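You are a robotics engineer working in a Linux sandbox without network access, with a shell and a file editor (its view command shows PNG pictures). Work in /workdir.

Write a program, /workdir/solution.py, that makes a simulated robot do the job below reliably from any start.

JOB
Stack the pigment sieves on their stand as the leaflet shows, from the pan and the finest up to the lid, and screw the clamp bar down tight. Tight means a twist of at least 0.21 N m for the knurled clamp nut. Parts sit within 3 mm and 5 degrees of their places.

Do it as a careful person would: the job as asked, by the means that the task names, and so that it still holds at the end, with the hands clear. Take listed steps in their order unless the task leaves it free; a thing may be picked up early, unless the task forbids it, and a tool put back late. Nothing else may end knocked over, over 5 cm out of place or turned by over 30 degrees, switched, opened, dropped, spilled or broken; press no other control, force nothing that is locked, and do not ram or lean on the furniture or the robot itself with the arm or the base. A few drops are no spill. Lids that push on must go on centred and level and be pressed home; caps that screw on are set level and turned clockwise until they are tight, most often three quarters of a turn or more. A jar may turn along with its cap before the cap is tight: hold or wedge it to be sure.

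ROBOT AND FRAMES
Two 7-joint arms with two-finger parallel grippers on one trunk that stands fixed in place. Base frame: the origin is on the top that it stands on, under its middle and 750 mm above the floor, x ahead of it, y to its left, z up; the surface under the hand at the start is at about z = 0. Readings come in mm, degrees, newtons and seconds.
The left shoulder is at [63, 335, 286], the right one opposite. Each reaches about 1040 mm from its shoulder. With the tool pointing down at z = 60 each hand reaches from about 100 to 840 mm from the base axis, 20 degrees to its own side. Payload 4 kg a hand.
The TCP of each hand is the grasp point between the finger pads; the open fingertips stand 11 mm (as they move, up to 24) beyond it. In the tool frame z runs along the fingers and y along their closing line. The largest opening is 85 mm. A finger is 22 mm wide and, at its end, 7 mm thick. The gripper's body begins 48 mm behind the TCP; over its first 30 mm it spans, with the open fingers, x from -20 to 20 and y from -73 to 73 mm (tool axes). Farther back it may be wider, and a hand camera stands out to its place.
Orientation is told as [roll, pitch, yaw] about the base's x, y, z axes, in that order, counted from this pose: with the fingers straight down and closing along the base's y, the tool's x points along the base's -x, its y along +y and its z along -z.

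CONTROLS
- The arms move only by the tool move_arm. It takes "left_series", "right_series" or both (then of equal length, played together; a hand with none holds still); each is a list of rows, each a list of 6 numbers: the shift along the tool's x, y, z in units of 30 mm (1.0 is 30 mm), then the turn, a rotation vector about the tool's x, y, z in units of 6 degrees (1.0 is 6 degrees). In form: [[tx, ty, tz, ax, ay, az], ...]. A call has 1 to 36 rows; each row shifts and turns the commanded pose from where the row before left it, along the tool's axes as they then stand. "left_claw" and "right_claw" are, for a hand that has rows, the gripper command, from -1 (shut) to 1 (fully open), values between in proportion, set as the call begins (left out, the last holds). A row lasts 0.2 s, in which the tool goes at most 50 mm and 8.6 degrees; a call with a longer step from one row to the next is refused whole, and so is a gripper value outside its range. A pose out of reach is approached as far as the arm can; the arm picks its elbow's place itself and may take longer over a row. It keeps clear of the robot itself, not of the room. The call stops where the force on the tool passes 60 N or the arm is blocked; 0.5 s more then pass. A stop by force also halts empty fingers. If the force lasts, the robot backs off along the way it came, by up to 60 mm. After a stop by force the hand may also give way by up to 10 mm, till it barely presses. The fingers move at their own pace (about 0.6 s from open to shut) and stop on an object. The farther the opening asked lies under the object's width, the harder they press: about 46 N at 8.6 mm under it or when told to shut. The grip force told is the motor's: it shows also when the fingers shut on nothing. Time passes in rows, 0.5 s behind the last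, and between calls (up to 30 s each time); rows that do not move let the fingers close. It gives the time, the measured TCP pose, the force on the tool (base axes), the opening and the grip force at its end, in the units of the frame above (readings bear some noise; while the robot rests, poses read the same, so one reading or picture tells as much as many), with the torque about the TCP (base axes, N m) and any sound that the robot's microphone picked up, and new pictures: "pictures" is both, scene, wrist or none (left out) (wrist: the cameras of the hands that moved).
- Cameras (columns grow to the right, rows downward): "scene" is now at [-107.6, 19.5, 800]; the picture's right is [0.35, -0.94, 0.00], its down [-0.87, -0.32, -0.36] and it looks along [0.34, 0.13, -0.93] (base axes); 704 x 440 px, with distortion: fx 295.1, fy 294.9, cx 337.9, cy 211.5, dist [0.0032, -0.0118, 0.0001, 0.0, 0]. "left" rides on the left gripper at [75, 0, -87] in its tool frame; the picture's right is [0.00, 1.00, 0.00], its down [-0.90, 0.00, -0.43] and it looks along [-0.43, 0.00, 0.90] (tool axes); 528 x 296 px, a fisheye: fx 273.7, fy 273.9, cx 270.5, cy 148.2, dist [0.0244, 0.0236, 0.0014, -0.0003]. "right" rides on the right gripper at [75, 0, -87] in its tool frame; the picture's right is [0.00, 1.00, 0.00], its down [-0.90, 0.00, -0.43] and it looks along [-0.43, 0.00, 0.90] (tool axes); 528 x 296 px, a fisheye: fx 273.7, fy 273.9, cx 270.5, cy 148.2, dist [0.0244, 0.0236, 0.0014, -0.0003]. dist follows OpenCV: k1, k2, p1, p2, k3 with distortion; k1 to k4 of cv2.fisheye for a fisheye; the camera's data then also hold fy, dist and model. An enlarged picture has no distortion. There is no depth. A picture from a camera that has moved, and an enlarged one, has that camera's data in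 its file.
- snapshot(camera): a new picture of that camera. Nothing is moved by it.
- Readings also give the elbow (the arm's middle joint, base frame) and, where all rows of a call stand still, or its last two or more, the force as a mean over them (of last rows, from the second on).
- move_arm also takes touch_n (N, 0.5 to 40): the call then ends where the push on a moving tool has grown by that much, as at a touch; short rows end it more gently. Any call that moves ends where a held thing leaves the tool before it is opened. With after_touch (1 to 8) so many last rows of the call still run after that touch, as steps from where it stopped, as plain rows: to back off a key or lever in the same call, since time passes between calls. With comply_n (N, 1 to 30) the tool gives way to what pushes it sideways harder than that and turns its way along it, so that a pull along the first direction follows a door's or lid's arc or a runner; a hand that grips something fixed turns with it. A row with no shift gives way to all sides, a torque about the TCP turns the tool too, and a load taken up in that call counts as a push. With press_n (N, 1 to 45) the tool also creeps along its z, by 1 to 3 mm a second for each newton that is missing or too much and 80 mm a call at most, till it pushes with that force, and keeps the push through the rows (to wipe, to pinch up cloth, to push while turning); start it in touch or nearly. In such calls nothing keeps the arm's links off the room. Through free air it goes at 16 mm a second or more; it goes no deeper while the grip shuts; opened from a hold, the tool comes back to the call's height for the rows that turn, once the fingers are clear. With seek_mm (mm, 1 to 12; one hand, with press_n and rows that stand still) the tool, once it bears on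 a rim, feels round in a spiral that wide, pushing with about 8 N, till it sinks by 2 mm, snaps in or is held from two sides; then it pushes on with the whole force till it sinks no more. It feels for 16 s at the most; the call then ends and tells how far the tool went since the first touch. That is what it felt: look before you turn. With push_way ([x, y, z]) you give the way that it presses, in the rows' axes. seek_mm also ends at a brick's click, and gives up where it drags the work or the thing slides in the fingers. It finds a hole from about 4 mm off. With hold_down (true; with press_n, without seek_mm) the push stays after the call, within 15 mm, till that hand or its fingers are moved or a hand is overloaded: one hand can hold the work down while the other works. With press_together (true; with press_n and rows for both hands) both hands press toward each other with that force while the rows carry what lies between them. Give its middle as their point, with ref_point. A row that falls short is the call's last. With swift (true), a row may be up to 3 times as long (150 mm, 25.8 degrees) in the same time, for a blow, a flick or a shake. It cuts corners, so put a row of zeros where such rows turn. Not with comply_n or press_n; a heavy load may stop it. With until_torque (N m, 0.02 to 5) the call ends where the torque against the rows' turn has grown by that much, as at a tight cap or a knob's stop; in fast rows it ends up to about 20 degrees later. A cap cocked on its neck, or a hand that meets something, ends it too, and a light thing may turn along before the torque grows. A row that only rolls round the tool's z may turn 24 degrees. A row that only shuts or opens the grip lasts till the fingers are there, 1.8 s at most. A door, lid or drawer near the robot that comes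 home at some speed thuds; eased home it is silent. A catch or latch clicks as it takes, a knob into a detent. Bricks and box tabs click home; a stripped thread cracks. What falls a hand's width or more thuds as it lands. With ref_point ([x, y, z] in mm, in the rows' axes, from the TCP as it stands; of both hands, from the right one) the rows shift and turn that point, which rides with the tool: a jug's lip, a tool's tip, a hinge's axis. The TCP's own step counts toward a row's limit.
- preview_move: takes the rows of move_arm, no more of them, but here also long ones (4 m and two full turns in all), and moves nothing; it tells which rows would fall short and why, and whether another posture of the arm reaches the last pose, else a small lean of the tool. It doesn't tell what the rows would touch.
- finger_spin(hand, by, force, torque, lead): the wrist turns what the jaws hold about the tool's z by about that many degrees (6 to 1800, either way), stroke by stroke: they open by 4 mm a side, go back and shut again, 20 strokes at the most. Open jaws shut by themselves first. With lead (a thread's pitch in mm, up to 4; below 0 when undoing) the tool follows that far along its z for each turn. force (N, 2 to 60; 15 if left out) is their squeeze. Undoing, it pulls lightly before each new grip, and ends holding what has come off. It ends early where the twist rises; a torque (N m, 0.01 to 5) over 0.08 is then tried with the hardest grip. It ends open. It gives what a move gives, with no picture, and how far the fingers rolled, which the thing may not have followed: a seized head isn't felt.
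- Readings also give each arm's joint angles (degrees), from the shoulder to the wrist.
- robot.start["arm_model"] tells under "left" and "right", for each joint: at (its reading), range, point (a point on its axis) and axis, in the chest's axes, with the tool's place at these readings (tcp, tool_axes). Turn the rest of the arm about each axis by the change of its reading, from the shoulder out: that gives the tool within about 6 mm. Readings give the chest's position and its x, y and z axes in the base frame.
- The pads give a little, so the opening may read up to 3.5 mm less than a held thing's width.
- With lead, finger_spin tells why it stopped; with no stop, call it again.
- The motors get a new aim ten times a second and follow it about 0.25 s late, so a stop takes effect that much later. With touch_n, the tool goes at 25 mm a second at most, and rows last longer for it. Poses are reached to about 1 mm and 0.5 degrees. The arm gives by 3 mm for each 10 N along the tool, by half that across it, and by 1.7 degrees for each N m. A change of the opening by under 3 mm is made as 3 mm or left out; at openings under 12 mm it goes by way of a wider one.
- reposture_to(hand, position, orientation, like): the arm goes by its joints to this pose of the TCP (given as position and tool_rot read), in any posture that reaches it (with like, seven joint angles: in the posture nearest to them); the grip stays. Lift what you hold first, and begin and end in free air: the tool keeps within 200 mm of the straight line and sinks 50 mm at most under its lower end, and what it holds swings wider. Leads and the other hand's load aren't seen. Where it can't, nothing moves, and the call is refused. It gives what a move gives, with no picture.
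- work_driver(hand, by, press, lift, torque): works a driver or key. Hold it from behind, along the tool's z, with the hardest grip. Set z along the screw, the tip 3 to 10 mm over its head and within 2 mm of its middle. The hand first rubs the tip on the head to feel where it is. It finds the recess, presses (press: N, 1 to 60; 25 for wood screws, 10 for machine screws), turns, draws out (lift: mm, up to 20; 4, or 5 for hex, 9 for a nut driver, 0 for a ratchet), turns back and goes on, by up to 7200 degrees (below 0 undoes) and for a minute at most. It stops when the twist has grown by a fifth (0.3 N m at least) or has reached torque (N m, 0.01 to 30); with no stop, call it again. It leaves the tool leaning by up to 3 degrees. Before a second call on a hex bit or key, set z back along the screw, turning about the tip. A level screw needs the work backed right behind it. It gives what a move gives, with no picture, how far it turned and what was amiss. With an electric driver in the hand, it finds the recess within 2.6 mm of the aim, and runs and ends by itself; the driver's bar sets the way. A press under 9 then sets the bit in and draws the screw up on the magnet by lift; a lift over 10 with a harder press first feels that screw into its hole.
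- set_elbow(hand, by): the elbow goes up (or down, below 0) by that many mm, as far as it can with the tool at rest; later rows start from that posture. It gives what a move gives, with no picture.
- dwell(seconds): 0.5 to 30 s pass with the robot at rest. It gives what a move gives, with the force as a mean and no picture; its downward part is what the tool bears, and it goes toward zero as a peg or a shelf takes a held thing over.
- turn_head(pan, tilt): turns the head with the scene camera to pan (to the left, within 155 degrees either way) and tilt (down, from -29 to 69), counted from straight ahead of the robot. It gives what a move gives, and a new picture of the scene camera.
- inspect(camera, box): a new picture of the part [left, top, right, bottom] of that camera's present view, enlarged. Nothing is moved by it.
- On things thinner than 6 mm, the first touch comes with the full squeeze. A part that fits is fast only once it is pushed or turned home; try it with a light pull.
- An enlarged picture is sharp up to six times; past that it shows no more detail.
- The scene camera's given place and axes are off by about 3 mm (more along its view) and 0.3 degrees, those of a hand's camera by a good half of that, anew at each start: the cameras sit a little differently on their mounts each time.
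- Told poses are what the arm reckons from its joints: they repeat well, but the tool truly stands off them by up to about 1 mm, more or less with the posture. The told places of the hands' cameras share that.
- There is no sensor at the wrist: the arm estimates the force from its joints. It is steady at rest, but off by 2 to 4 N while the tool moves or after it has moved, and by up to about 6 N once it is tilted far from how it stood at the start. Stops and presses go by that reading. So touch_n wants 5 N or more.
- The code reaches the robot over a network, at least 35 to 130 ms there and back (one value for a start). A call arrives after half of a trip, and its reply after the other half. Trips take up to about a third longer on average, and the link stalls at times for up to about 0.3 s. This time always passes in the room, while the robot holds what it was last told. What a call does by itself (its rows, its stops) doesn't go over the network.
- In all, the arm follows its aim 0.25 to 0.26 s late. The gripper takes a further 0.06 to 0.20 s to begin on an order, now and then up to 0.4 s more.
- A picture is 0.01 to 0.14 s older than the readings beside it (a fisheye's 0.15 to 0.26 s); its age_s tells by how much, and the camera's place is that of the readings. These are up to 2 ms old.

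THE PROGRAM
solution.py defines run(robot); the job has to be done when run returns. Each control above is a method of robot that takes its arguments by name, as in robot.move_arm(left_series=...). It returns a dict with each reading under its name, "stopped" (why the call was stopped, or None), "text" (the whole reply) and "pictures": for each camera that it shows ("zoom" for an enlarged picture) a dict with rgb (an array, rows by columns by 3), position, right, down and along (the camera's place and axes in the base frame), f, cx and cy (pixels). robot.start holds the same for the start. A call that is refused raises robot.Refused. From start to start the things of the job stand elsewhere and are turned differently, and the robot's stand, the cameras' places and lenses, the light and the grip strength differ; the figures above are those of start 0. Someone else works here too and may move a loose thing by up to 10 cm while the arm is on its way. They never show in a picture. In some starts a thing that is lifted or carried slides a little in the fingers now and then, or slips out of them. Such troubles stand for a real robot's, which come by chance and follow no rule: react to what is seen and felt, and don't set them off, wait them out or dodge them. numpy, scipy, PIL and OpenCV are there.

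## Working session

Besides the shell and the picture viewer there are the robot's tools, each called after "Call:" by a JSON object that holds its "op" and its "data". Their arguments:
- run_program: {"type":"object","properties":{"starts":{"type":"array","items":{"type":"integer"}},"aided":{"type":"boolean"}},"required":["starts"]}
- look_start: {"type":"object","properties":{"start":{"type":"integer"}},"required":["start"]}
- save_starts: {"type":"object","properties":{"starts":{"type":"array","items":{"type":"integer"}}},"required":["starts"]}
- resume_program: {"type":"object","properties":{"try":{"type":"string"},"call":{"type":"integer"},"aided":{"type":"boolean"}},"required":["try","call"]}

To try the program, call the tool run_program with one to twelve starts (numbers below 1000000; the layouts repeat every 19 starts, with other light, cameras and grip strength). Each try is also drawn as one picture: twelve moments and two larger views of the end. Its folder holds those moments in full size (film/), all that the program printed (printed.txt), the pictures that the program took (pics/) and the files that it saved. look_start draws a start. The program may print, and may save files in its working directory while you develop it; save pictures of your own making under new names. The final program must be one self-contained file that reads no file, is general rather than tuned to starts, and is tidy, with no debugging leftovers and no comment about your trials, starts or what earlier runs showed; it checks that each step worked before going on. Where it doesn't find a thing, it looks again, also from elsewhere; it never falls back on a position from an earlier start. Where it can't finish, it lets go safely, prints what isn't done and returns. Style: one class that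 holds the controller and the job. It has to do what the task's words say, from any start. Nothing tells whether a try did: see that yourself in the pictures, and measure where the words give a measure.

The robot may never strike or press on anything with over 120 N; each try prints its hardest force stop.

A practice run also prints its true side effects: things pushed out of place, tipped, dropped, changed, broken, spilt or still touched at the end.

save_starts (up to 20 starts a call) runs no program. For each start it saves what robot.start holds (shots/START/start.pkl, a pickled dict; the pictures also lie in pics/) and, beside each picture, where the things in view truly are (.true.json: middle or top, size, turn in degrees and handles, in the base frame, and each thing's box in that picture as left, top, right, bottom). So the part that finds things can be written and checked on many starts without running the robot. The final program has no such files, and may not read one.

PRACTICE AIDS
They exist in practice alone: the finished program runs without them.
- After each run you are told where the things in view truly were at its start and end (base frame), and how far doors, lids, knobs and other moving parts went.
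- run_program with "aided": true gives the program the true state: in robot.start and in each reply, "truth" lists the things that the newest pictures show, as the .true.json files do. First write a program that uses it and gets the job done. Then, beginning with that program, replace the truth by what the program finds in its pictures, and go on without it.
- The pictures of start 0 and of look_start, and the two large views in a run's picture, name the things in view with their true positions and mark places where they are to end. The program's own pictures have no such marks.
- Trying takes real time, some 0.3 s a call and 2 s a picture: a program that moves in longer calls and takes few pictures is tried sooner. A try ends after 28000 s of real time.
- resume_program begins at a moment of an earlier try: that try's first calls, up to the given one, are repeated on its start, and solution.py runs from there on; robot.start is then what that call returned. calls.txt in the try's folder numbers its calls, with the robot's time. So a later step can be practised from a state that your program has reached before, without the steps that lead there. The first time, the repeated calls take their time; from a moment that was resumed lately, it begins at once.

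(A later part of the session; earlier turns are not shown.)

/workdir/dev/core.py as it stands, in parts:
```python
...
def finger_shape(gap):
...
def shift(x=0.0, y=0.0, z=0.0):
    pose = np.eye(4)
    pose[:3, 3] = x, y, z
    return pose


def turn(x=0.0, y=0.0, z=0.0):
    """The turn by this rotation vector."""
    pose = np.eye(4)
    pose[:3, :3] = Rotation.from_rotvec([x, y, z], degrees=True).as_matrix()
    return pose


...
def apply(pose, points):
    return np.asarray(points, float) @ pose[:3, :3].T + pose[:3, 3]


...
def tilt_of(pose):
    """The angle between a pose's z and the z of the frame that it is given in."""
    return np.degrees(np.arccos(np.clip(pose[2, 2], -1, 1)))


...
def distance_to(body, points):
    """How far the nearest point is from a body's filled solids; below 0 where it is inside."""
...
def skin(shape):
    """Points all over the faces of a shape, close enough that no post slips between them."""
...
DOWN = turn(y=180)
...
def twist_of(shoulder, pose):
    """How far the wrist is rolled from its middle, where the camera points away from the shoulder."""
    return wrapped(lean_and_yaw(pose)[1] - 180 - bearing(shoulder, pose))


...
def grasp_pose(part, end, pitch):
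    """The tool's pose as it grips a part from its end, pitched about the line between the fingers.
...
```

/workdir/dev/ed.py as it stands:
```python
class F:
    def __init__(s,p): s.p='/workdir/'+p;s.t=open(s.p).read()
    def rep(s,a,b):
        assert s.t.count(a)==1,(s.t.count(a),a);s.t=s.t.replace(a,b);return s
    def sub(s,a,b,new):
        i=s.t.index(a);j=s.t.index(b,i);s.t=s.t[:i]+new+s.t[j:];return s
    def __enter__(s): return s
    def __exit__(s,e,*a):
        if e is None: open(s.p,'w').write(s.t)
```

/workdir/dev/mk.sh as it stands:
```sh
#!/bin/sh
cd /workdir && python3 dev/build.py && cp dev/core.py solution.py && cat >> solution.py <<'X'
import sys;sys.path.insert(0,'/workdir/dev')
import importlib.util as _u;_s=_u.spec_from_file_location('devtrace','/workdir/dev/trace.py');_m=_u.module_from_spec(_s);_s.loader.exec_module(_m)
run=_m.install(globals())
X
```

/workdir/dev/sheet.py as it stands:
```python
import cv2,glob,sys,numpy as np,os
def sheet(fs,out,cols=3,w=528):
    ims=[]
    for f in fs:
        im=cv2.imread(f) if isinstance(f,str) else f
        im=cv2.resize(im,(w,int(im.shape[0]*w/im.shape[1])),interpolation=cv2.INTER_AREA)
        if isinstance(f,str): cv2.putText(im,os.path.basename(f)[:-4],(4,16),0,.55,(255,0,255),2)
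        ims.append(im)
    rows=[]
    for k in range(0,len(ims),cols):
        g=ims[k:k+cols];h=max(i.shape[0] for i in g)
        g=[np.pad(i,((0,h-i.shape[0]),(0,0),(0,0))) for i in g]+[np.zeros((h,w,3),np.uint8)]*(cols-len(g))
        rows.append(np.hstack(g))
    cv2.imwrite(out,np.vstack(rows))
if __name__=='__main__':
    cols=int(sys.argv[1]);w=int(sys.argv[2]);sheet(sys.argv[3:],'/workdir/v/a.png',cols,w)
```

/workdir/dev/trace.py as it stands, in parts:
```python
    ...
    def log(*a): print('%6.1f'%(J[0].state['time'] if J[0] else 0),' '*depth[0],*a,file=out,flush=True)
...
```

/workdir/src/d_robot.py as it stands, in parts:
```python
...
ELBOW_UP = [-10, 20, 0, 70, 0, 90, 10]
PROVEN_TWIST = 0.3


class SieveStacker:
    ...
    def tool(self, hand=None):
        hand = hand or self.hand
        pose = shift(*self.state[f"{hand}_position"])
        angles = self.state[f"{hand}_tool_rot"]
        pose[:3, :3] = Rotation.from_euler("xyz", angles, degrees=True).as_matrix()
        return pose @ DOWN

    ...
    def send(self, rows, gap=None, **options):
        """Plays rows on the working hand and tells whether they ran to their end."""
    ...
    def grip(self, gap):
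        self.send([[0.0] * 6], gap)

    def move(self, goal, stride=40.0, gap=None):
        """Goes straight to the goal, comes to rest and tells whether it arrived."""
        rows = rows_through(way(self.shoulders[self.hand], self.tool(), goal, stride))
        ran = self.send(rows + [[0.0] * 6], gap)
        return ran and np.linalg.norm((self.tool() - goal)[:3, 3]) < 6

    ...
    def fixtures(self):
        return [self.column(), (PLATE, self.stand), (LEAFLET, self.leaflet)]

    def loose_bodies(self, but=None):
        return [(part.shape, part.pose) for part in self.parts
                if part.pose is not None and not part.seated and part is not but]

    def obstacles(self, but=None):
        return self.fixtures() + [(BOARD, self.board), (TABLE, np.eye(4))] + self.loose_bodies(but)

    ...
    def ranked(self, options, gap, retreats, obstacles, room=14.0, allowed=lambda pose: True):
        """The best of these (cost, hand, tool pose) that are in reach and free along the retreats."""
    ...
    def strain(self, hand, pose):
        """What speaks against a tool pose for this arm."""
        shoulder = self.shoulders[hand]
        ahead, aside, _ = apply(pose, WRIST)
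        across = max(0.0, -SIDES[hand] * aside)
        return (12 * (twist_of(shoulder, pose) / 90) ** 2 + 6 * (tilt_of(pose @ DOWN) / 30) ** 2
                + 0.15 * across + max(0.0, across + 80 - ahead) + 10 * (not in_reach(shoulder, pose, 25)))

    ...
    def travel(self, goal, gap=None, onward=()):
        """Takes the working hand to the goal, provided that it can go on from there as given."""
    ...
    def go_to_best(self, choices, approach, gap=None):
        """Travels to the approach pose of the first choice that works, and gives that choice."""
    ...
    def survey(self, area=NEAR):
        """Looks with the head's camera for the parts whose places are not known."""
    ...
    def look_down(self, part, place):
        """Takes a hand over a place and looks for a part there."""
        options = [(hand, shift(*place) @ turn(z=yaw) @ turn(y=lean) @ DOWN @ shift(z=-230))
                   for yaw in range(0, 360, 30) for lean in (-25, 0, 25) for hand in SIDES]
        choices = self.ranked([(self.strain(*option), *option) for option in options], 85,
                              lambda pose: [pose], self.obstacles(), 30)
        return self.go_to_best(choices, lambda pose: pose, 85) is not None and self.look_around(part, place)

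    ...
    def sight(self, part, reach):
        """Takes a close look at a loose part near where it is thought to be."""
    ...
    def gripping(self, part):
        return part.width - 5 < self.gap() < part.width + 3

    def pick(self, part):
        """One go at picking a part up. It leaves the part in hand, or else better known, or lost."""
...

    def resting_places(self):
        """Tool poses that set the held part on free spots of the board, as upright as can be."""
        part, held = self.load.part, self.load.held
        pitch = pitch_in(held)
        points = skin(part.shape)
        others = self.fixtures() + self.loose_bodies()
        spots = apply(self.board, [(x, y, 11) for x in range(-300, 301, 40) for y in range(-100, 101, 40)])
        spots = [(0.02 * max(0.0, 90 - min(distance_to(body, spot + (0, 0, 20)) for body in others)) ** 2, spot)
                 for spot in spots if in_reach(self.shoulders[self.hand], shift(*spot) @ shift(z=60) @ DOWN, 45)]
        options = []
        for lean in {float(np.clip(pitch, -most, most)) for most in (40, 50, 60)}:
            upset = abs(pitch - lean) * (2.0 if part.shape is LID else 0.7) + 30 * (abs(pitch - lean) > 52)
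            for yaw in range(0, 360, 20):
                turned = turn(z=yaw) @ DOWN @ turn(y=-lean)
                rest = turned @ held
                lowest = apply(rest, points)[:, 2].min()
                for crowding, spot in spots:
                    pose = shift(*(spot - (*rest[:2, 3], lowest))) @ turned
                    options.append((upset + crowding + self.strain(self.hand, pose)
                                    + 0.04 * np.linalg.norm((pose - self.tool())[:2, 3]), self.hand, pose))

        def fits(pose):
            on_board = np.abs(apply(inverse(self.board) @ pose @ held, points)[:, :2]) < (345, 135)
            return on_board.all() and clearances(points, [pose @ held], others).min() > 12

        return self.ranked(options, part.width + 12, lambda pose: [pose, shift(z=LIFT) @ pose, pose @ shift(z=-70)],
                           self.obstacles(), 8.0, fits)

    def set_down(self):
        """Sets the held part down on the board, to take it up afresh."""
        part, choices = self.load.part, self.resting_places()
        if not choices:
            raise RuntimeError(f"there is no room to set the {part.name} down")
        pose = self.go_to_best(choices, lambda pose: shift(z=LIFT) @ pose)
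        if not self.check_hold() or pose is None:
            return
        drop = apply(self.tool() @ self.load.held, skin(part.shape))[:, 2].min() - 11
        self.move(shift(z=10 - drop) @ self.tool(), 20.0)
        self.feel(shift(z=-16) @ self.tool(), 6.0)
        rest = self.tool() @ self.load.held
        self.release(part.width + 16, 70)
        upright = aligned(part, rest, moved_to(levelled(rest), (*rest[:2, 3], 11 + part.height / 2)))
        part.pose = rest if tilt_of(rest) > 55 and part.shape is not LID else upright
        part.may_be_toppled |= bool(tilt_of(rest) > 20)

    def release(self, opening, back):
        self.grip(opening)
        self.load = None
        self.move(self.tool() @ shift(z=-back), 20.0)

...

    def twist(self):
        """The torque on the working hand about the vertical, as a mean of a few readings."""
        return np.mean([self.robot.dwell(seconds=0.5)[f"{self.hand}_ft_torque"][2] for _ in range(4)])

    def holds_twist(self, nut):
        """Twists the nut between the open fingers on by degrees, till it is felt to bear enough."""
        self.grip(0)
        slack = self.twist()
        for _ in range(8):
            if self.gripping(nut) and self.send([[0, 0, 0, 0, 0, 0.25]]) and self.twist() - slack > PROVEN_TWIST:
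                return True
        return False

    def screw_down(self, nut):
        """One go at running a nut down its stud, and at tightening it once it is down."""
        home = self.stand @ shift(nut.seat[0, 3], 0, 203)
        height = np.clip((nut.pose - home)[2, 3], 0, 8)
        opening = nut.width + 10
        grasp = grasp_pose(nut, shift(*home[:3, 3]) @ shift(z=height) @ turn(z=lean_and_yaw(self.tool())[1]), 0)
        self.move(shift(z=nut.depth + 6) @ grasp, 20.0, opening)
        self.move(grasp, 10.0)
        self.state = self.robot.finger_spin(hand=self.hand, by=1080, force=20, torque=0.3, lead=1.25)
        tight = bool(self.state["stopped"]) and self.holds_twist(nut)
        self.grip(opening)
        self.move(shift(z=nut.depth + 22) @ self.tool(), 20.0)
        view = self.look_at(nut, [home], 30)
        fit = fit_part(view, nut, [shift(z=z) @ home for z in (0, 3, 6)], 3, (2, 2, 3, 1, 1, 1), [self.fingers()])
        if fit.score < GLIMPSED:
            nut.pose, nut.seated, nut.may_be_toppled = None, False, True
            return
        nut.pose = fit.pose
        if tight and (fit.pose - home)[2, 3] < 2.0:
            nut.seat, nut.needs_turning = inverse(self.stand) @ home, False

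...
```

```bash
cd /workdir && python3 dev/brief.py runs/020* | cut -c1-1100; for s in 47 19; do awk '/place second/{f=1} f' runs/020_start$s/trace.txt | cut -c1-230 | head -40; done;  grep -h -A2 "DEV reposture" runs/020*/trace.txt | cut -c1-150
```

```text
020_start19 DEV reposture | pan: p f-1 I f6 | blue: p f-1 DOWN f7 p f0 I f6 | green: p f0 I f6 | yellow: p p p f-0 I f6 | orange: p f-0 DOWN f8 p f-1 I f7 | red: p f0 I f6 | lid: p f-0 DOWN f7 p f0 I f6 | bar: p f-1 I f6 | first: p f0 DOWN f6 p f1 I f6 s880 s900 s381T t-0.09 t0.05 t-0.02 t0.14 t0.29 | second: p p f1 STOP(stopped in row 4 (right hand): the held thing left the t) short DROP@677.1 HUNT DEV reposture p f-0 DOWN f10 || 746.3 real 1269 s cpu 79 s | Stopped: there is no room to set the second clamp nut down. Not done: second clamp nut.
020_start40 DEV reposture | pan: p f-0 I f6 | blue: p f-0 I f6 | green: p f-0 I STOP(stopped in row 6 (left hand): the held thing left the to) short noway DROP@160.2 HUNT p f-0 I f7 | yellow: p f-1 I f6 | orange: p f-0 DOWN f8 p f-1 I f7 | red: p f0 I f7 | lid: p f-0 I f7 | bar: p f-1 DOWN f6 p f-1 STOP(stopped in row 4 (right hand): the held thing left the t) short DROP@384.6 HUNT p f-0 I f6 | first: p f-0 I f6 s900 s900 s361T t-0.08 t0.11 t-0.05 t0.10 t0.18 t0.15 t0.08 t0.10 t0.17 s21T t0.03 t0.21 t0.28 t0.20 t0.14 t-0.06 t0.02 t-0.10 t-0.00 s0T t0.08 t0.30 t0.16 t0.23 t-0.03 t0.08 t-0.04 t-0.04 t-0.22 s1T t0.01 t0.13 t0.14 t0.27 t0.14 t0.28 t0.15 t0.20 t0.01 s1T t0.08 t0.08 t0.01 t0.07 t0.10 t-0.12 t-0.25 t-0.13 t-0.12 s2T t-0.01 t0.06 t0.18 t0.15 t0.19 t0.18 t0.19 t0.13 t0.22 s1T t0.05 t0.13 t0.12 t-0.12 t0.16 t0.06 t-0.07 t-0.07 t-0.08 s1T t-0.08 t0.08 t0.42 | second: p p p f0 I f7 s910 s900 s321T t0.01 t-0.04 t0.05 t0.12 t0.15 t0.08 t0.11 t-0.12 t-0.17 s2T t-0.11 t-0.02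 t0.24 || 1438.7 real 3150 s cpu 77 s | The sieves are stacked and both clamp nuts are tight.
020_start47 DEV reposture | pan: p f-0 I f6 | blue: p f0 I f6 | green: p f0 DOWN f8 p f0 I f6 | yellow: p f1 I f7 | orange: p f-0 DOWN f7 p f0 I f6 | red: p f0 I f6 | lid: p f-1 I f6 | bar: p f-0 I f7 | first: p f-0 I f12 f10 STOP(stopped in row 3 (left hand): it sank and bears again, o) s900 s900 s373T t-0.08 t0.14 t0.18 t0.20 t0.22 t0.18 t0.23 | second: p f-0 DOWN f12 || 675.0 real 1177 s cpu 74 s | Stopped: there is no room to set the second clamp nut down. Not done: second clamp nut.
020_start56 DEV reposture | pan: p p p f-1 I f7 | blue: p f0 I f6 | green: p f-0 I f7 | yellow: p f0 I f7 | orange: p f1 DOWN f7 p f0 I f8 | red: p f-1 I f7 | lid: p f-0 DOWN f7 p f-0 I f6 | bar: p f-0 DOWN f6 p f-0 I f6 | first: p f-1 I f7 s880 HUNT p s920 s356T t0.13 t0.35 t0.40 t0.47 | second: p f0 I f7 s930 s720 s502T t0.04 t0.06 t0.07 t0.12 t0.16 t0.21 t0.22 t0.07 t-0.02 s0T t0.04 t0.29 t0.25 t0.26 t0.19 t0.21 t0.16 t0.10 t0.05 s2T t-0.21 t0.05 t0.01 t-0.07 t-0.08 t-0.13 t-0.14 t-0.13 t-0.04 s2T t-0.15 t0.02 t0.12 t0.23 || 1067.1 real 2152 s cpu 67 s | The sieves are stacked and both clamp nuts are tight.
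 625.3  > place second clamp nut
 625.3  > pick second clamp nut
 630.2   travel l [372.  270.7 130. ] lean 19 tw 12 gap 44.3 J [11, 29, 5, 109, -7, 61, -6] (0.3s)
 630.2   fit#65 sight 0.70 [338.  270.9  14.2] tilt 90.2
 632.3   fit#66 sight 0.67 [336.9 271.   13.2] tilt 89.9
 636.4   feel left [-0.8  0.4 -0.4] l [343.  272.   31.4] lean 20 tw 14 gap 44.3 J [10, 39, 4, 117, -9, 43, -4] (0.0s)
 639.4    fit#67 check_hold 0.60 [336.4 270.8  72.8] tilt 89.9
 639.4   check_hold held [ 0.7  0.3 20.5] pitch -69.9 meas True (0.1s)
 639.4  > set_down
 639.4  > let_go
 669.8    send stopped: stopped in row 34 (left hand): the force on the tool changed by as much as was asked; the commanded pose now lies on the row's line, as far along as the tool got F [0.1, -0.1, -1.0] (0.0s)
 669.8   feel left [ 2.6 -0.6 12.3] l [344.4 271.4  32.5] lean 20 tw 13 gap 27.3 J [9, 39, 3, 117, -9, 44, -4] (0.0s)
 675.0   travel l [508.8 429.  390.6] lean 0 tw -12 gap 44.3 J [-7, 20, 9, 67, -3, 93, 15] (0.0s)
 675.0  real 1177 s cpu 74 s
 654.6  > place second clamp nut
 654.6  > pick second clamp nut
 663.4   travel r [ 163.9 -175.   111.7] lean 43 tw 3 gap 44.4 J [91, 36, 15, 122, 9, 63, 1] (0.3s)
 663.4   fit#75 sight 0.73 [ 185.4 -252.6   13.4] tilt 40.8
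 663.4  > pick second clamp nut
 667.0   travel r [ 197.9 -203.7  128. ] lean 26 tw -33 gap 44.4 J [79, 24, 33, 129, -3, 56, -22] (0.0s)
 667.0   fit#76 sight 0.69 [ 185.7 -253.7   12.9] tilt 40.9
 669.1   fit#77 sight 0.76 [ 185.7 -253.5   12.9] tilt 40.9
 673.2   feel left [-0.5 -0.2  1.2] r [ 182.7 -245.4   38.4] lean 26 tw -31 gap 44.4 J [71, 37, 27, 140, -12, 31, -13] (0.0s)
 675.9    send stopped: stopped in row 4 (right hand): the held thing left the tool; the commanded pose is now the measured one F [-0.6, 1.5, -2.5] (0.0s)
 675.9   move short of [ 182.7 -245.6  100.5] r [ 182.9 -245.3   94.5] lean 26 tw -31 gap 0.0 J [76, 26, 34, 138, -5, 44, -18] (0.0s)
 677.1   check_hold DROPPED (0.0s)
 677.1  > hunt second clamp nut
 680.4    travel r [ 509.9 -430.6  390.6] lean 0 tw 12 gap 44.4 J [18, 25, 54, 67, -20, 97, 30] (0.0s)
 680.4    DEV reposture
 680.4    from [18.5, 25.1, 53.6, 67.2, -19.9, 96.8, 30.1]
 680.4    to [-11.9, 20.5, 1.5, 65.7, -0.5, 93.9, 13.6] [509.6, -431.2, 390.6]
 684.6   identify second None (1.4s)
 688.8   travel r [ 225.9 -329.2  248.9] lean 0 tw -2 gap 85.2 J [-7, -17, -5, 131, -2, 65, 3] (0.0s)
 688.8   identify second None (0.4s)
 691.8    travel r [ 510.5 -431.1  389.4] lean 0 tw 12 gap 84.8 J [-11, 20, 3, 66, -1, 93, 14] (0.0s)
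 694.3   travel l [225.5 429.7 249.7] lean 0 tw -0 gap 85.2 J [-9, -14, 17, 129, 4, 64, -6] (0.0s)
 694.3   identify second None (0.1s)
 697.2   travel l [226.4 180.  249.3] lean 0 tw 13 gap 85.2 J [18, -8, -20, 124, -3, 63, -7] (0.0s)
 697.2   identify second None (0.4s)
 700.8    travel l [509.9 430.6 390.3] lean 1 tw -11 gap 85.2 J [-7, 20, 9, 66, -2, 94, 15] (0.0s)
 704.1   travel r [226.1 -78.3 250.5] lean 0 tw 2 gap 85.2 J [26, 5, -32, 114, 3, 63, 0] (0.0s)
 704.1   identify second [149, -244, 18, 91] (0.9s)
 704.1  > pick second clamp nut
 707.4   travel r [ 197.7 -189.   111. ] lean 41 tw 1 gap 44.4 J [31, 40, -24, 115, 12, 70, -14] (0.0s)
 707.4   fit#78 sight 0.64 [ 148.9 -246.9   15.5] tilt 91.2
 709.5   fit#79 sight 0.64 [ 148.  -247.8   15. ] tilt 90.2
 713.7   feel left [ 0.8  0.1 -0.3] r [ 152.8 -241.8   33.2] lean 40 tw 2 gap 44.4 J [33, 48, -20, 129, 18, 48, -19] (0.0s)
 716.8    fit#80 check_hold 0.68 [ 148.4 -247.9   75.4] tilt 89.2
 716.8   check_hold held [ 5.7  0.  19.4] pitch -48.9 meas True (0.1s)
 716.8  > set_down
 716.8  > let_go
 740.1    send stopped: stopped in row 33 (right hand): the force on the tool changed by as much as was asked; the commanded pose now lies on the row's line, as far along as the tool got F [0.0, 0.0, -0.7] (0.0s)
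 740.1   feel left [ 8.1 -0.1 10.4] r [ 154.2 -241.3   33.2] lean 40 tw 2 gap 28.1 J [33, 48, -19, 129, 18, 48, -18] (0.0s)
 746.3   travel r [ 509.1 -430.5  391.1] lean 0 tw 12 gap 43.6 J [-13, 20, -1, 66, 0, 93, 12] (0.0s)
   8.2    DEV reposture
   8.2    from [27.7, 35.1, 82.6, 67.6, -36.1, 104.3, 43.3]
   8.2    to [-11.9, 20.6, 1.3, 65.8, -0.5, 93.9, 12.9] [509.2, -430.1, 390.1]
--
 680.4    DEV reposture
 680.4    from [18.5, 25.1, 53.6, 67.2, -19.9, 96.8, 30.1]
 680.4    to [-11.9, 20.5, 1.5, 65.7, -0.5, 93.9, 13.6] [509.6, -431.2, 390.6]
--
  16.5    DEV reposture
  16.5    from [134.8, -25.7, 128.4, 67.4, 19.9, 95.4, -1.6]
  16.5    to [-11.0, 20.0, 2.6, 66.6, -0.7, 93.0, 13.5] [509.3, 430.6, 390.3]
--
  16.1    DEV reposture
  16.1    from [-36.2, 25.8, -42.0, 64.2, 17.1, 96.1, -0.6]
  16.1    to [-12.4, 21.0, 0.4, 65.2, 0.0, 94.2, 13.4] [511.4, 430.7, 390.1]
--
   8.1    DEV reposture
   8.1    from [137.1, -24.8, 132.7, 67.3, 18.1, 95.0, 0.2]
   8.1    to [-11.7, 20.5, 1.4, 65.8, -0.4, 93.6, 13.2] [510.9, -429.7, 390.0]
```

```bash
cd /workdir && awk '/place first/{f=1} f' runs/020_start56/trace.txt | cut -c1-200 | sed -n 14,32p; awk '/place pan/{f=1} f' runs/020_start56/trace.txt | cut -c1-200 | head -14; awk '/place yellow/{f=1} f' runs/020_start19/trace.txt | cut -c1-200 | head -12;  awk '/place second/{f=1} f' runs/020_start40/trace.txt | cut -c1-200 | head -12
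```

```text
 419.0    fit#66 measure_seat 0.47 [329.4  49.8   0.4] tilt 0.1
 419.0   measure_seat [ 0.2 -0.4] (0.2s)
 422.6    send stopped: stopped in row 9 (right hand): the force on the tool changed by as much as was asked; the commanded pose now lies on the row's line, as far along as the tool got F [-1.2, 0.5, 
 422.6   feel left [0.  0.5 7.2] r [329.5  -9.9 233.9] lean 0 tw -1 gap 27.3 J [31, 21, -26, 97, 10, 64, -10] (0.0s)
 424.7    fit#67 check_seat 0.70 [329.1  -9.8 210.7] tilt 1.2
 424.7     fit#67 measure_seat 0.59 [329.7  51.2   0.2] tilt 0.1
 424.7    measure_seat [0.8 1. ] (0.2s)
 424.7   check_seat True [-0.   0.2  0.7] tilt 1.2 (0.4s)
 424.7  > screw_down first clamp nut
 427.3   finger_spin None ['fingers rolled: 880.0', 'strokes: 6']
 491.6   fit#68 screw_down 0.25 [329.7  -9.7 208. ] tilt 0.2
 491.6  > hunt first clamp nut
 495.7    travel r [ 509.2 -430.8  387.9] lean 0 tw 12 gap 38.5 J [-22, 21, -14, 66, 5, 93, 9] (0.0s)
 496.8   identify first  [327, -7, 205, 3] (1.4s)
 496.8  > pick first clamp nut
 502.2   travel r [330.8 -12.6 327.2] lean 3 tw 45 gap 44.4 J [15, 20, -46, 85, 11, 80, 32] (0.0s)
 502.2   fit#69 sight 0.66 [329.2 -11.2 206.4] tilt 0.3
 502.2  > screw_down first clamp nut
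 505.7   finger_spin None ['fingers rolled: 920.0', 'strokes: 6']
  80.8  > place pan
  80.8  > pick pan
  84.9    travel r [ 512.1 -430.3  388.6] lean 0 tw 12 gap 85.0 J [-16, 21, -6, 66, 2, 93, 12] (0.0s)
  88.2   travel l [449.8  28.2 149.9] lean 0 tw -6 gap 70.3 J [38, 34, 0, 90, 0, 56, 7] (0.0s)
  88.2   fit#8 sight 0.84 [450.8  28.2  28.1] tilt 0.3
  90.2   fit#9 sight 0.00 [444.5  27.   27. ] tilt 0.0
  90.2  > pick pan
  91.8   travel l [450.3  28.9 149.9] lean 0 tw -7 gap 70.3 J [37, 34, -1, 91, 0, 55, 7] (0.0s)
  91.8   fit#10 sight 0.00 [471.5  13.5  27. ] tilt 0.0
  93.0   identify pan [458, -35, 27, 0] (2.0s)
  93.0  > pick pan
  98.5    travel l [507.8 430.4 391. ] lean 0 tw -12 gap 85.0 J [0, 20, 20, 67, -7, 94, 18] (0.0s)
 101.9   travel r [458.3 -35.3 148.3] lean 0 tw -0 gap 70.0 J [24, 36, -20, 90, 14, 57, -11] (0.0s)
 101.9   fit#11 sight 0.73 [459.2 -34.9  27.8] tilt 0.1
 188.5  > place yellow 90 um sieve
 188.5  > pick yellow 90 um sieve
 194.5    travel r [ 509.9 -430.2  389.5] lean 0 tw 12 gap 64.0 J [-14, 20, -2, 66, 0, 93, 12] (0.3s)
 197.5   travel l [332.2 191.7 146. ] lean 0 tw -2 gap 70.8 J [26, 14, -1, 126, 0, 40, 3] (0.0s)
 197.5   fit#27 sight 0.80 [334.3 190.7  25.2] tilt 0.7
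 199.7   fit#28 sight 0.00 [340.2 187.7  25. ] tilt 0.0
 199.7  > pick yellow 90 um sieve
 201.3   travel l [334.3 191.  146.5] lean 0 tw -2 gap 70.8 J [25, 14, -1, 125, 0, 41, 3] (0.0s)
 201.3   fit#29 sight 0.00 [329.7 169.7  25. ] tilt 0.0
 202.5   identify yellow [423, 214, 25, 0] (0.9s)
 202.5  > pick yellow 90 um sieve
 207.4   travel l [422.5 213.8 147. ] lean 0 tw -41 gap 70.4 J [15, 22, -3, 112, 1, 46, 41] (0.1s)
1125.1  > place second clamp nut
1125.1  > pick second clamp nut
1133.6   travel l [595.3 275.4 139.8] lean 0 tw 7 gap 44.5 J [9, 39, 5, 82, -4, 59, -4] (0.3s)
1133.6   fit#76 sight 0.67 [592.5 274.8  15. ] tilt 19.9
1133.6  > pick second clamp nut
1136.3   travel l [637.4 272.8 135.5] lean 20 tw 3 gap 44.5 J [6, 63, 4, 36, -4, 101, -1] (0.0s)
1136.3   fit#77 sight 0.70 [595.2 274.6  16.9] tilt 0.9
1136.3  > pick second clamp nut
1139.0   travel l [595.4 274.9 141.1] lean 0 tw 4 gap 44.5 J [8, 40, 4, 81, -3, 60, -1] (0.0s)
1139.0   fit#78 sight 0.68 [591.8 274.5  14.8] tilt 20.0
1141.1   fit#79 sight 0.64 [595.7 274.3  17.7] tilt 0.7
1145.3   feel left [-0.2 -1.3  0.1] l [596.  273.   40.3] lean 0 tw 4 gap 44.5 J [8, 48, 4, 86, -3, 46, -1] (0.0s)
```

```bash
cd /workdir && grep -h "screw_down [0-9]" runs/020*/trace.txt | awk '{print $4}' | sort | tr '\n' ' '; python3 dev/sheet.py 3 520 runs/020_start56/fit/067.jpg runs/020_start56/fit/068.jpg runs/020_start56/fit/069.jpg runs/020_start47/fit/066.jpg runs/020_start47/fit/067.jpg runs/020_start19/fit/080.jpg
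```

```text
0.25 0.34 0.38 0.46 0.54 0.58 0.59 0.59 0.60 0.61 0.62 0.62 0.62 0.63 0.63 0.63 0.63 0.63 0.63 0.63 0.63 0.64 0.64 0.64 0.64 0.65 0.65 0.65 0.66 
```

View /workdir/v/a.png

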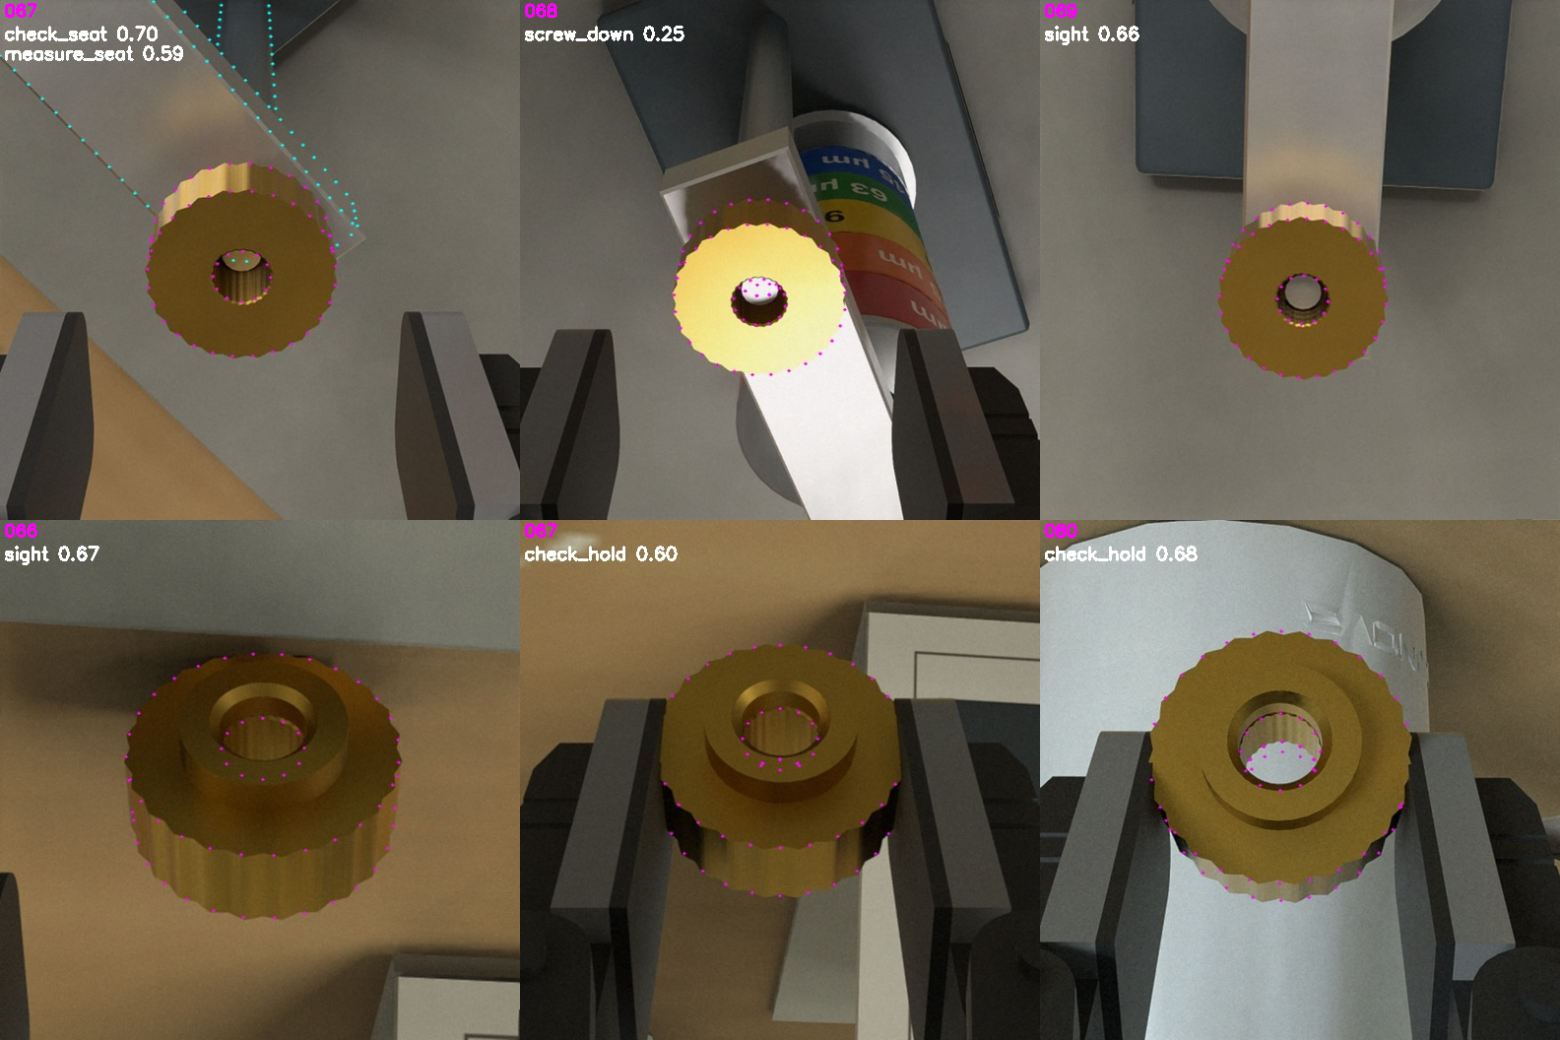

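```bash
cd /workdir/dev && python3 - <<'X'
from ed import F
with F('src/d_robot.py') as f:
    f.sub('    def twist(','    def screw_down','''    def holds_twist(self, nut):
        """Twists the nut between the open fingers three times, and tells whether it stood firm each time."""
        self.grip(0)
        for _ in range(3):
            self.send([[0, 0, 0, 0, 0, 1 / 6]] * 16, until_torque=PROVEN_TWIST)
            if not self.gripping(nut) or "torque" not in (self.state["stopped"] or ""):
                return False
        return True

''')
    f.rep("PROVEN_TWIST = 0.3\n","PROVEN_TWIST = 0.42\n")
    f.rep("""                lowest = apply(rest, points)[:, 2].min()
""","""                lowest = self.lowest_point(turned)
""")
    f.rep("""        drop = apply(self.tool() @ self.load.held, skin(part.shape))[:, 2].min() - 11
""","""        drop = self.lowest_point(self.tool()) - 11
""")
    f.rep('''    def resting_places(self):''','''    def lowest_point(self, tool):
        """How low the held part reaches in this tool pose, or the fingers with a little to spare."""
        part = self.load.part
        return min(apply(tool @ self.load.held, skin(part.shape))[:, 2].min(),
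                   apply(tool, skin(finger_shape(part.width)))[:, 2].min() - 2)

    def resting_places(self):''')
X
cat > flip.py <<'X'
# dev hook: turns parts over (or on their side) first, takes views of them, then lets the job go on
core=grasp_pose.__globals__
for p in j.parts: p.needs_turning=False
def flip(part,lean,pitch=55):
    keep=core['PITCHES'];core['PITCHES']=(pitch,)
    for _ in range(4):
        if not j.load and part.pose is not None: j.pick(part)
    core['PITCHES']=keep;part.misses=0
    if not j.load: log('DEV noflip');return
    held=j.load.held;others=j.fixtures()+j.loose_bodies();options=[]
    spots=apply(j.board,[(x,y,11) for x in range(-300,301,40) for y in range(-80,81,40)])
    for spot in spots:
        room=min(distance_to(b,spot+(0,0,20)) for b in others)
        if room<50: continue
        for yaw in range(0,360,20):
            turned=turn(z=yaw)@DOWN@turn(y=lean);low=j.lowest_point(turned);rest=turned@held
            for z in (2,12,24):
                pose=shift(*(spot+(0,0,z)-(*rest[:2,3],low)))@turned
                options.append((z+0.02*max(0,90-room)**2+j.strain(j.hand,pose),j.hand,pose))
    choices=j.ranked(options,part.width+12,lambda p:[p,shift(z=60)@p,p@shift(z=-50)],j.obstacles(),8.0)
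    pose=j.go_to_best(choices,lambda p:shift(z=60)@p)
    if pose is None:
        log('DEV noplace')
        if j.load: j.set_down()
        return
    j.move(pose,20.);rest=j.tool()@held
    j.release(part.width+16,50);j.move(shift(z=70)@j.tool())
    log('DEV flipped %s %.0f'%(part.name[:5],tilt_of(rest)));log('at',rest[:3,3])
    part.may_be_toppled=True;j.refused=[]
    if not j.look_down(part,rest[:3,3]): part.pose=None;return
    if cfg.get('views'):
        n=0
        for yaw in range(0,360,30):
            for ln in (0,):
                g=shift(*part.pose[:2,3],150)@turn(z=yaw)@DOWN@turn(y=ln)
                if n<3 and abs(twist_of(j.shoulders[j.hand],g))<100 and yaw%60==0 and j.travel(g): n+=1;j.sight(part,22)
_cal=j.calibrate_hand
def cal(hand):
    _cal(hand)
    if hand=='right':
        for k,lean in cfg['flip']:
            if j.parts[k].pose is not None: flip(j.parts[k],lean)
        for p in j.parts: p.pose=None
        j.survey()
        if cfg.get('stop'): raise RuntimeError('flipped')
j.calibrate_hand=cal
X
cd .. && echo '{"hook":"flip.py","views":1,"stop":1,"flip":[[0,76],[1,76],[2,40],[3,76],[4,76],[5,76],[6,76],[8,76],[9,40]]}' > dev/cfg.json && sh dev/mk.sh && python3 -c "import solution"
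```

```text
(no output)
```

Call:
{"op": "run_program", "data": {"starts": [20,23,26]}}

```text
start 20: the program ran to its end; ended at 438 s after 274 calls; force stops 0; side effects: none; picture: runs/021_start20/film.png
truly, at the start (base frame, mm): steel pan middle [441.0, -119.0, 27.0], turned -50.0 degrees; blue test sieve middle [222.0, 236.0, 25.0], turned 108.0 degrees; green test sieve middle [205.0, -256.0, 25.0], turned 8.0 degrees; yellow test sieve middle [451.0, 45.0, 25.0], turned 102.0 degrees; orange test sieve middle [506.0, -373.0, 21.0], turned -177.0 degrees; red test sieve middle [209.0, 76.0, 25.0], turned -36.0 degrees; sieve lid middle [309.0, 309.0, 22.0], turned -1.0 degrees; clamp bar middle [206.0, -129.0, 17.0], turned -63.0 degrees; knurled clamp nut middle [373.0, -389.0, 18.0], turned -116.0 degrees; knurled clamp nut middle [361.0, -303.0, 18.0], turned -29.0 degrees; pigment sieves leaflet middle [652.0, 12.0, 133.0], turned -100.0 degrees; sieve stand middle [330.0, -50.0, 110.0], turned -90.0 degrees; pigment sieves work board middle [345.0, -50.0, 5.0], turned -90.0 degrees; wet room sliding door middle [559.0, -873.0, 311.0], slid to 1060.0 (shut 0.0, open 1060.0)
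truly, at the end (base frame, mm): steel pan middle [476.0, 253.0, 27.0], turned 42.0 degrees; blue test sieve middle [396.0, -284.0, 25.0], turned -106.0 degrees; green test sieve middle [389.0, 182.0, 25.0], turned 4.0 degrees; yellow test sieve middle [227.0, -443.0, 14.0], turned 52.0 degrees; orange test sieve middle [328.0, 280.0, 25.0], turned 34.0 degrees; red test sieve middle [293.0, -442.0, 27.0], turned -160.0 degrees; sieve lid middle [307.0, 333.0, 16.0], turned 3.0 degrees; clamp bar middle [206.0, -129.0, 17.0], turned -63.0 degrees; knurled clamp nut middle [372.0, 125.0, 18.0], turned -150.0 degrees; knurled clamp nut middle [360.0, -304.0, 18.0], turned -28.0 degrees; folded blue t-shirt middle [523.0, 699.0, 31.0], turned -89.0 degrees
truly, parts that move: wet room sliding door slides from 0 (shut) to 1060 (open) mm: 1060 at the start, 1060 to 1060 on the way, 1060 at the end
Stopped: flipped.
Not done: pan, blue 45 um sieve, green 63 um sieve, yellow 90 um sieve, orange 125 um sieve, red 180 um sieve, lid, clamp bar, first clamp nut, second clamp nut.

start 23: the program ran to its end; ended at 517 s after 323 calls; force stops 0; side effects: pressed on wetdoor leaf with the arm or base; picture: runs/021_start23/film.png
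truly, at the start (base frame, mm): steel pan middle [354.0, -88.0, 27.0], turned 51.0 degrees; blue test sieve middle [183.0, 298.0, 21.0], turned 52.0 degrees; green test sieve middle [296.0, -192.0, 25.0], turned -36.0 degrees; yellow test sieve middle [454.0, 47.0, 25.0], turned -109.0 degrees; orange test sieve middle [291.0, -306.0, 25.0], turned 58.0 degrees; red test sieve middle [297.0, 206.0, 25.0], turned 38.0 degrees; sieve lid middle [186.0, 208.0, 19.0], turned 138.0 degrees; clamp bar middle [183.0, -9.0, 15.0], turned -55.0 degrees; knurled clamp nut middle [381.0, -183.0, 18.0], turned -70.0 degrees; knurled clamp nut middle [207.0, -277.0, 18.0], turned -36.0 degrees; pigment sieves leaflet middle [657.0, 36.0, 133.0], turned -77.0 degrees; sieve stand middle [330.0, 50.0, 110.0], turned -90.0 degrees; pigment sieves work board middle [345.0, 50.0, 5.0], turned -90.0 degrees; wet room sliding door middle [559.0, -773.0, 311.0], slid to 1060.0 (shut 0.0, open 1060.0)
truly, at the end (base frame, mm): steel pan middle [353.0, 437.0, 18.0], turned 165.0 degrees; blue test sieve middle [460.0, 289.0, 25.0], turned -18.0 degrees; green test sieve middle [265.0, 356.0, 25.0], turned 32.0 degrees; yellow test sieve middle [436.0, -184.0, 25.0], turned 37.0 degrees; orange test sieve middle [301.0, -186.0, 25.0], turned 169.0 degrees; red test sieve middle [384.0, 277.0, 25.0], turned -105.0 degrees; sieve lid middle [409.0, -135.0, 22.0], turned 49.0 degrees; clamp bar middle [183.0, -9.0, 15.0], turned -55.0 degrees; knurled clamp nut middle [381.0, -183.0, 18.0], turned -70.0 degrees; knurled clamp nut middle [276.0, 255.0, 18.0], turned -50.0 degrees; wet room sliding door middle [559.0, -773.0, 311.0], slid to 1060.0 (shut 0.0, open 1060.0)
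truly, parts that move: wet room sliding door slides from 0 (shut) to 1060 (open) mm: 1060 at the start, 1060 to 1060 on the way, 1060 at the end
Stopped: flipped.
Not done: pan, blue 45 um sieve, green 63 um sieve, yellow 90 um sieve, orange 125 um sieve, red 180 um sieve, lid, clamp bar, first clamp nut, second clamp nut.

start 26: the program ran to its end; ended at 536 s after 341 calls; force stops 0; side effects: none; picture: runs/021_start26/film.png
truly, at the start (base frame, mm): steel pan middle [434.0, 141.0, 27.0], turned 107.0 degrees; blue test sieve middle [298.0, 401.0, 25.0], turned -48.0 degrees; green test sieve middle [320.0, -216.0, 23.0], turned -96.0 degrees; yellow test sieve middle [457.0, 246.0, 25.0], turned -57.0 degrees; orange test sieve middle [409.0, -156.0, 25.0], turned -72.0 degrees; red test sieve middle [457.0, 378.0, 25.0], turned 146.0 degrees; sieve lid middle [240.0, 300.0, 22.0], turned -54.0 degrees; clamp bar middle [184.0, 174.0, 15.0], turned 11.0 degrees; knurled clamp nut middle [227.0, 34.0, 18.0], turned 80.0 degrees; knurled clamp nut middle [183.0, -115.0, 9.0], turned 152.0 degrees; sieve stand middle [330.0, 150.0, 110.0], turned -90.0 degrees; pigment sieves work board middle [345.0, 150.0, 5.0], turned -90.0 degrees; pigment sieves leaflet middle [647.0, 175.0, 133.0], turned -92.0 degrees
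truly, at the end (base frame, mm): steel pan middle [508.0, -31.0, 23.0], turned 172.0 degrees; blue test sieve middle [414.0, -96.0, 25.0], turned 124.0 degrees; green test sieve middle [281.0, 21.0, 25.0], turned -42.0 degrees; yellow test sieve middle [338.0, 478.0, 25.0], turned -174.0 degrees; orange test sieve middle [288.0, -109.0, 25.0], turned 6.0 degrees; red test sieve middle [437.0, 327.0, 25.0], turned 40.0 degrees; sieve lid middle [358.0, 358.0, 22.0], turned -124.0 degrees; clamp bar middle [184.0, 174.0, 15.0], turned 11.0 degrees; knurled clamp nut middle [346.0, -36.0, 25.0], turned -111.0 degrees; knurled clamp nut middle [269.0, 436.0, 18.0], turned -99.0 degrees; wet room sliding door middle [560.0, -673.0, 311.0], slid to 1060.0 (shut 0.0, open 1060.0); pigment sieves leaflet middle [647.0, 175.0, 133.0], turned -92.0 degrees
truly, parts that move: wet room sliding door slides from 0 (shut) to 1060 (open) mm: 1060 at the start, 1060 to 1060 on the way, 1060 at the end
Stopped: flipped.
Not done: pan, blue 45 um sieve, green 63 um sieve, yellow 90 um sieve, orange 125 um sieve, red 180 um sieve, lid, clamp bar, first clamp nut, second clamp nut.
```

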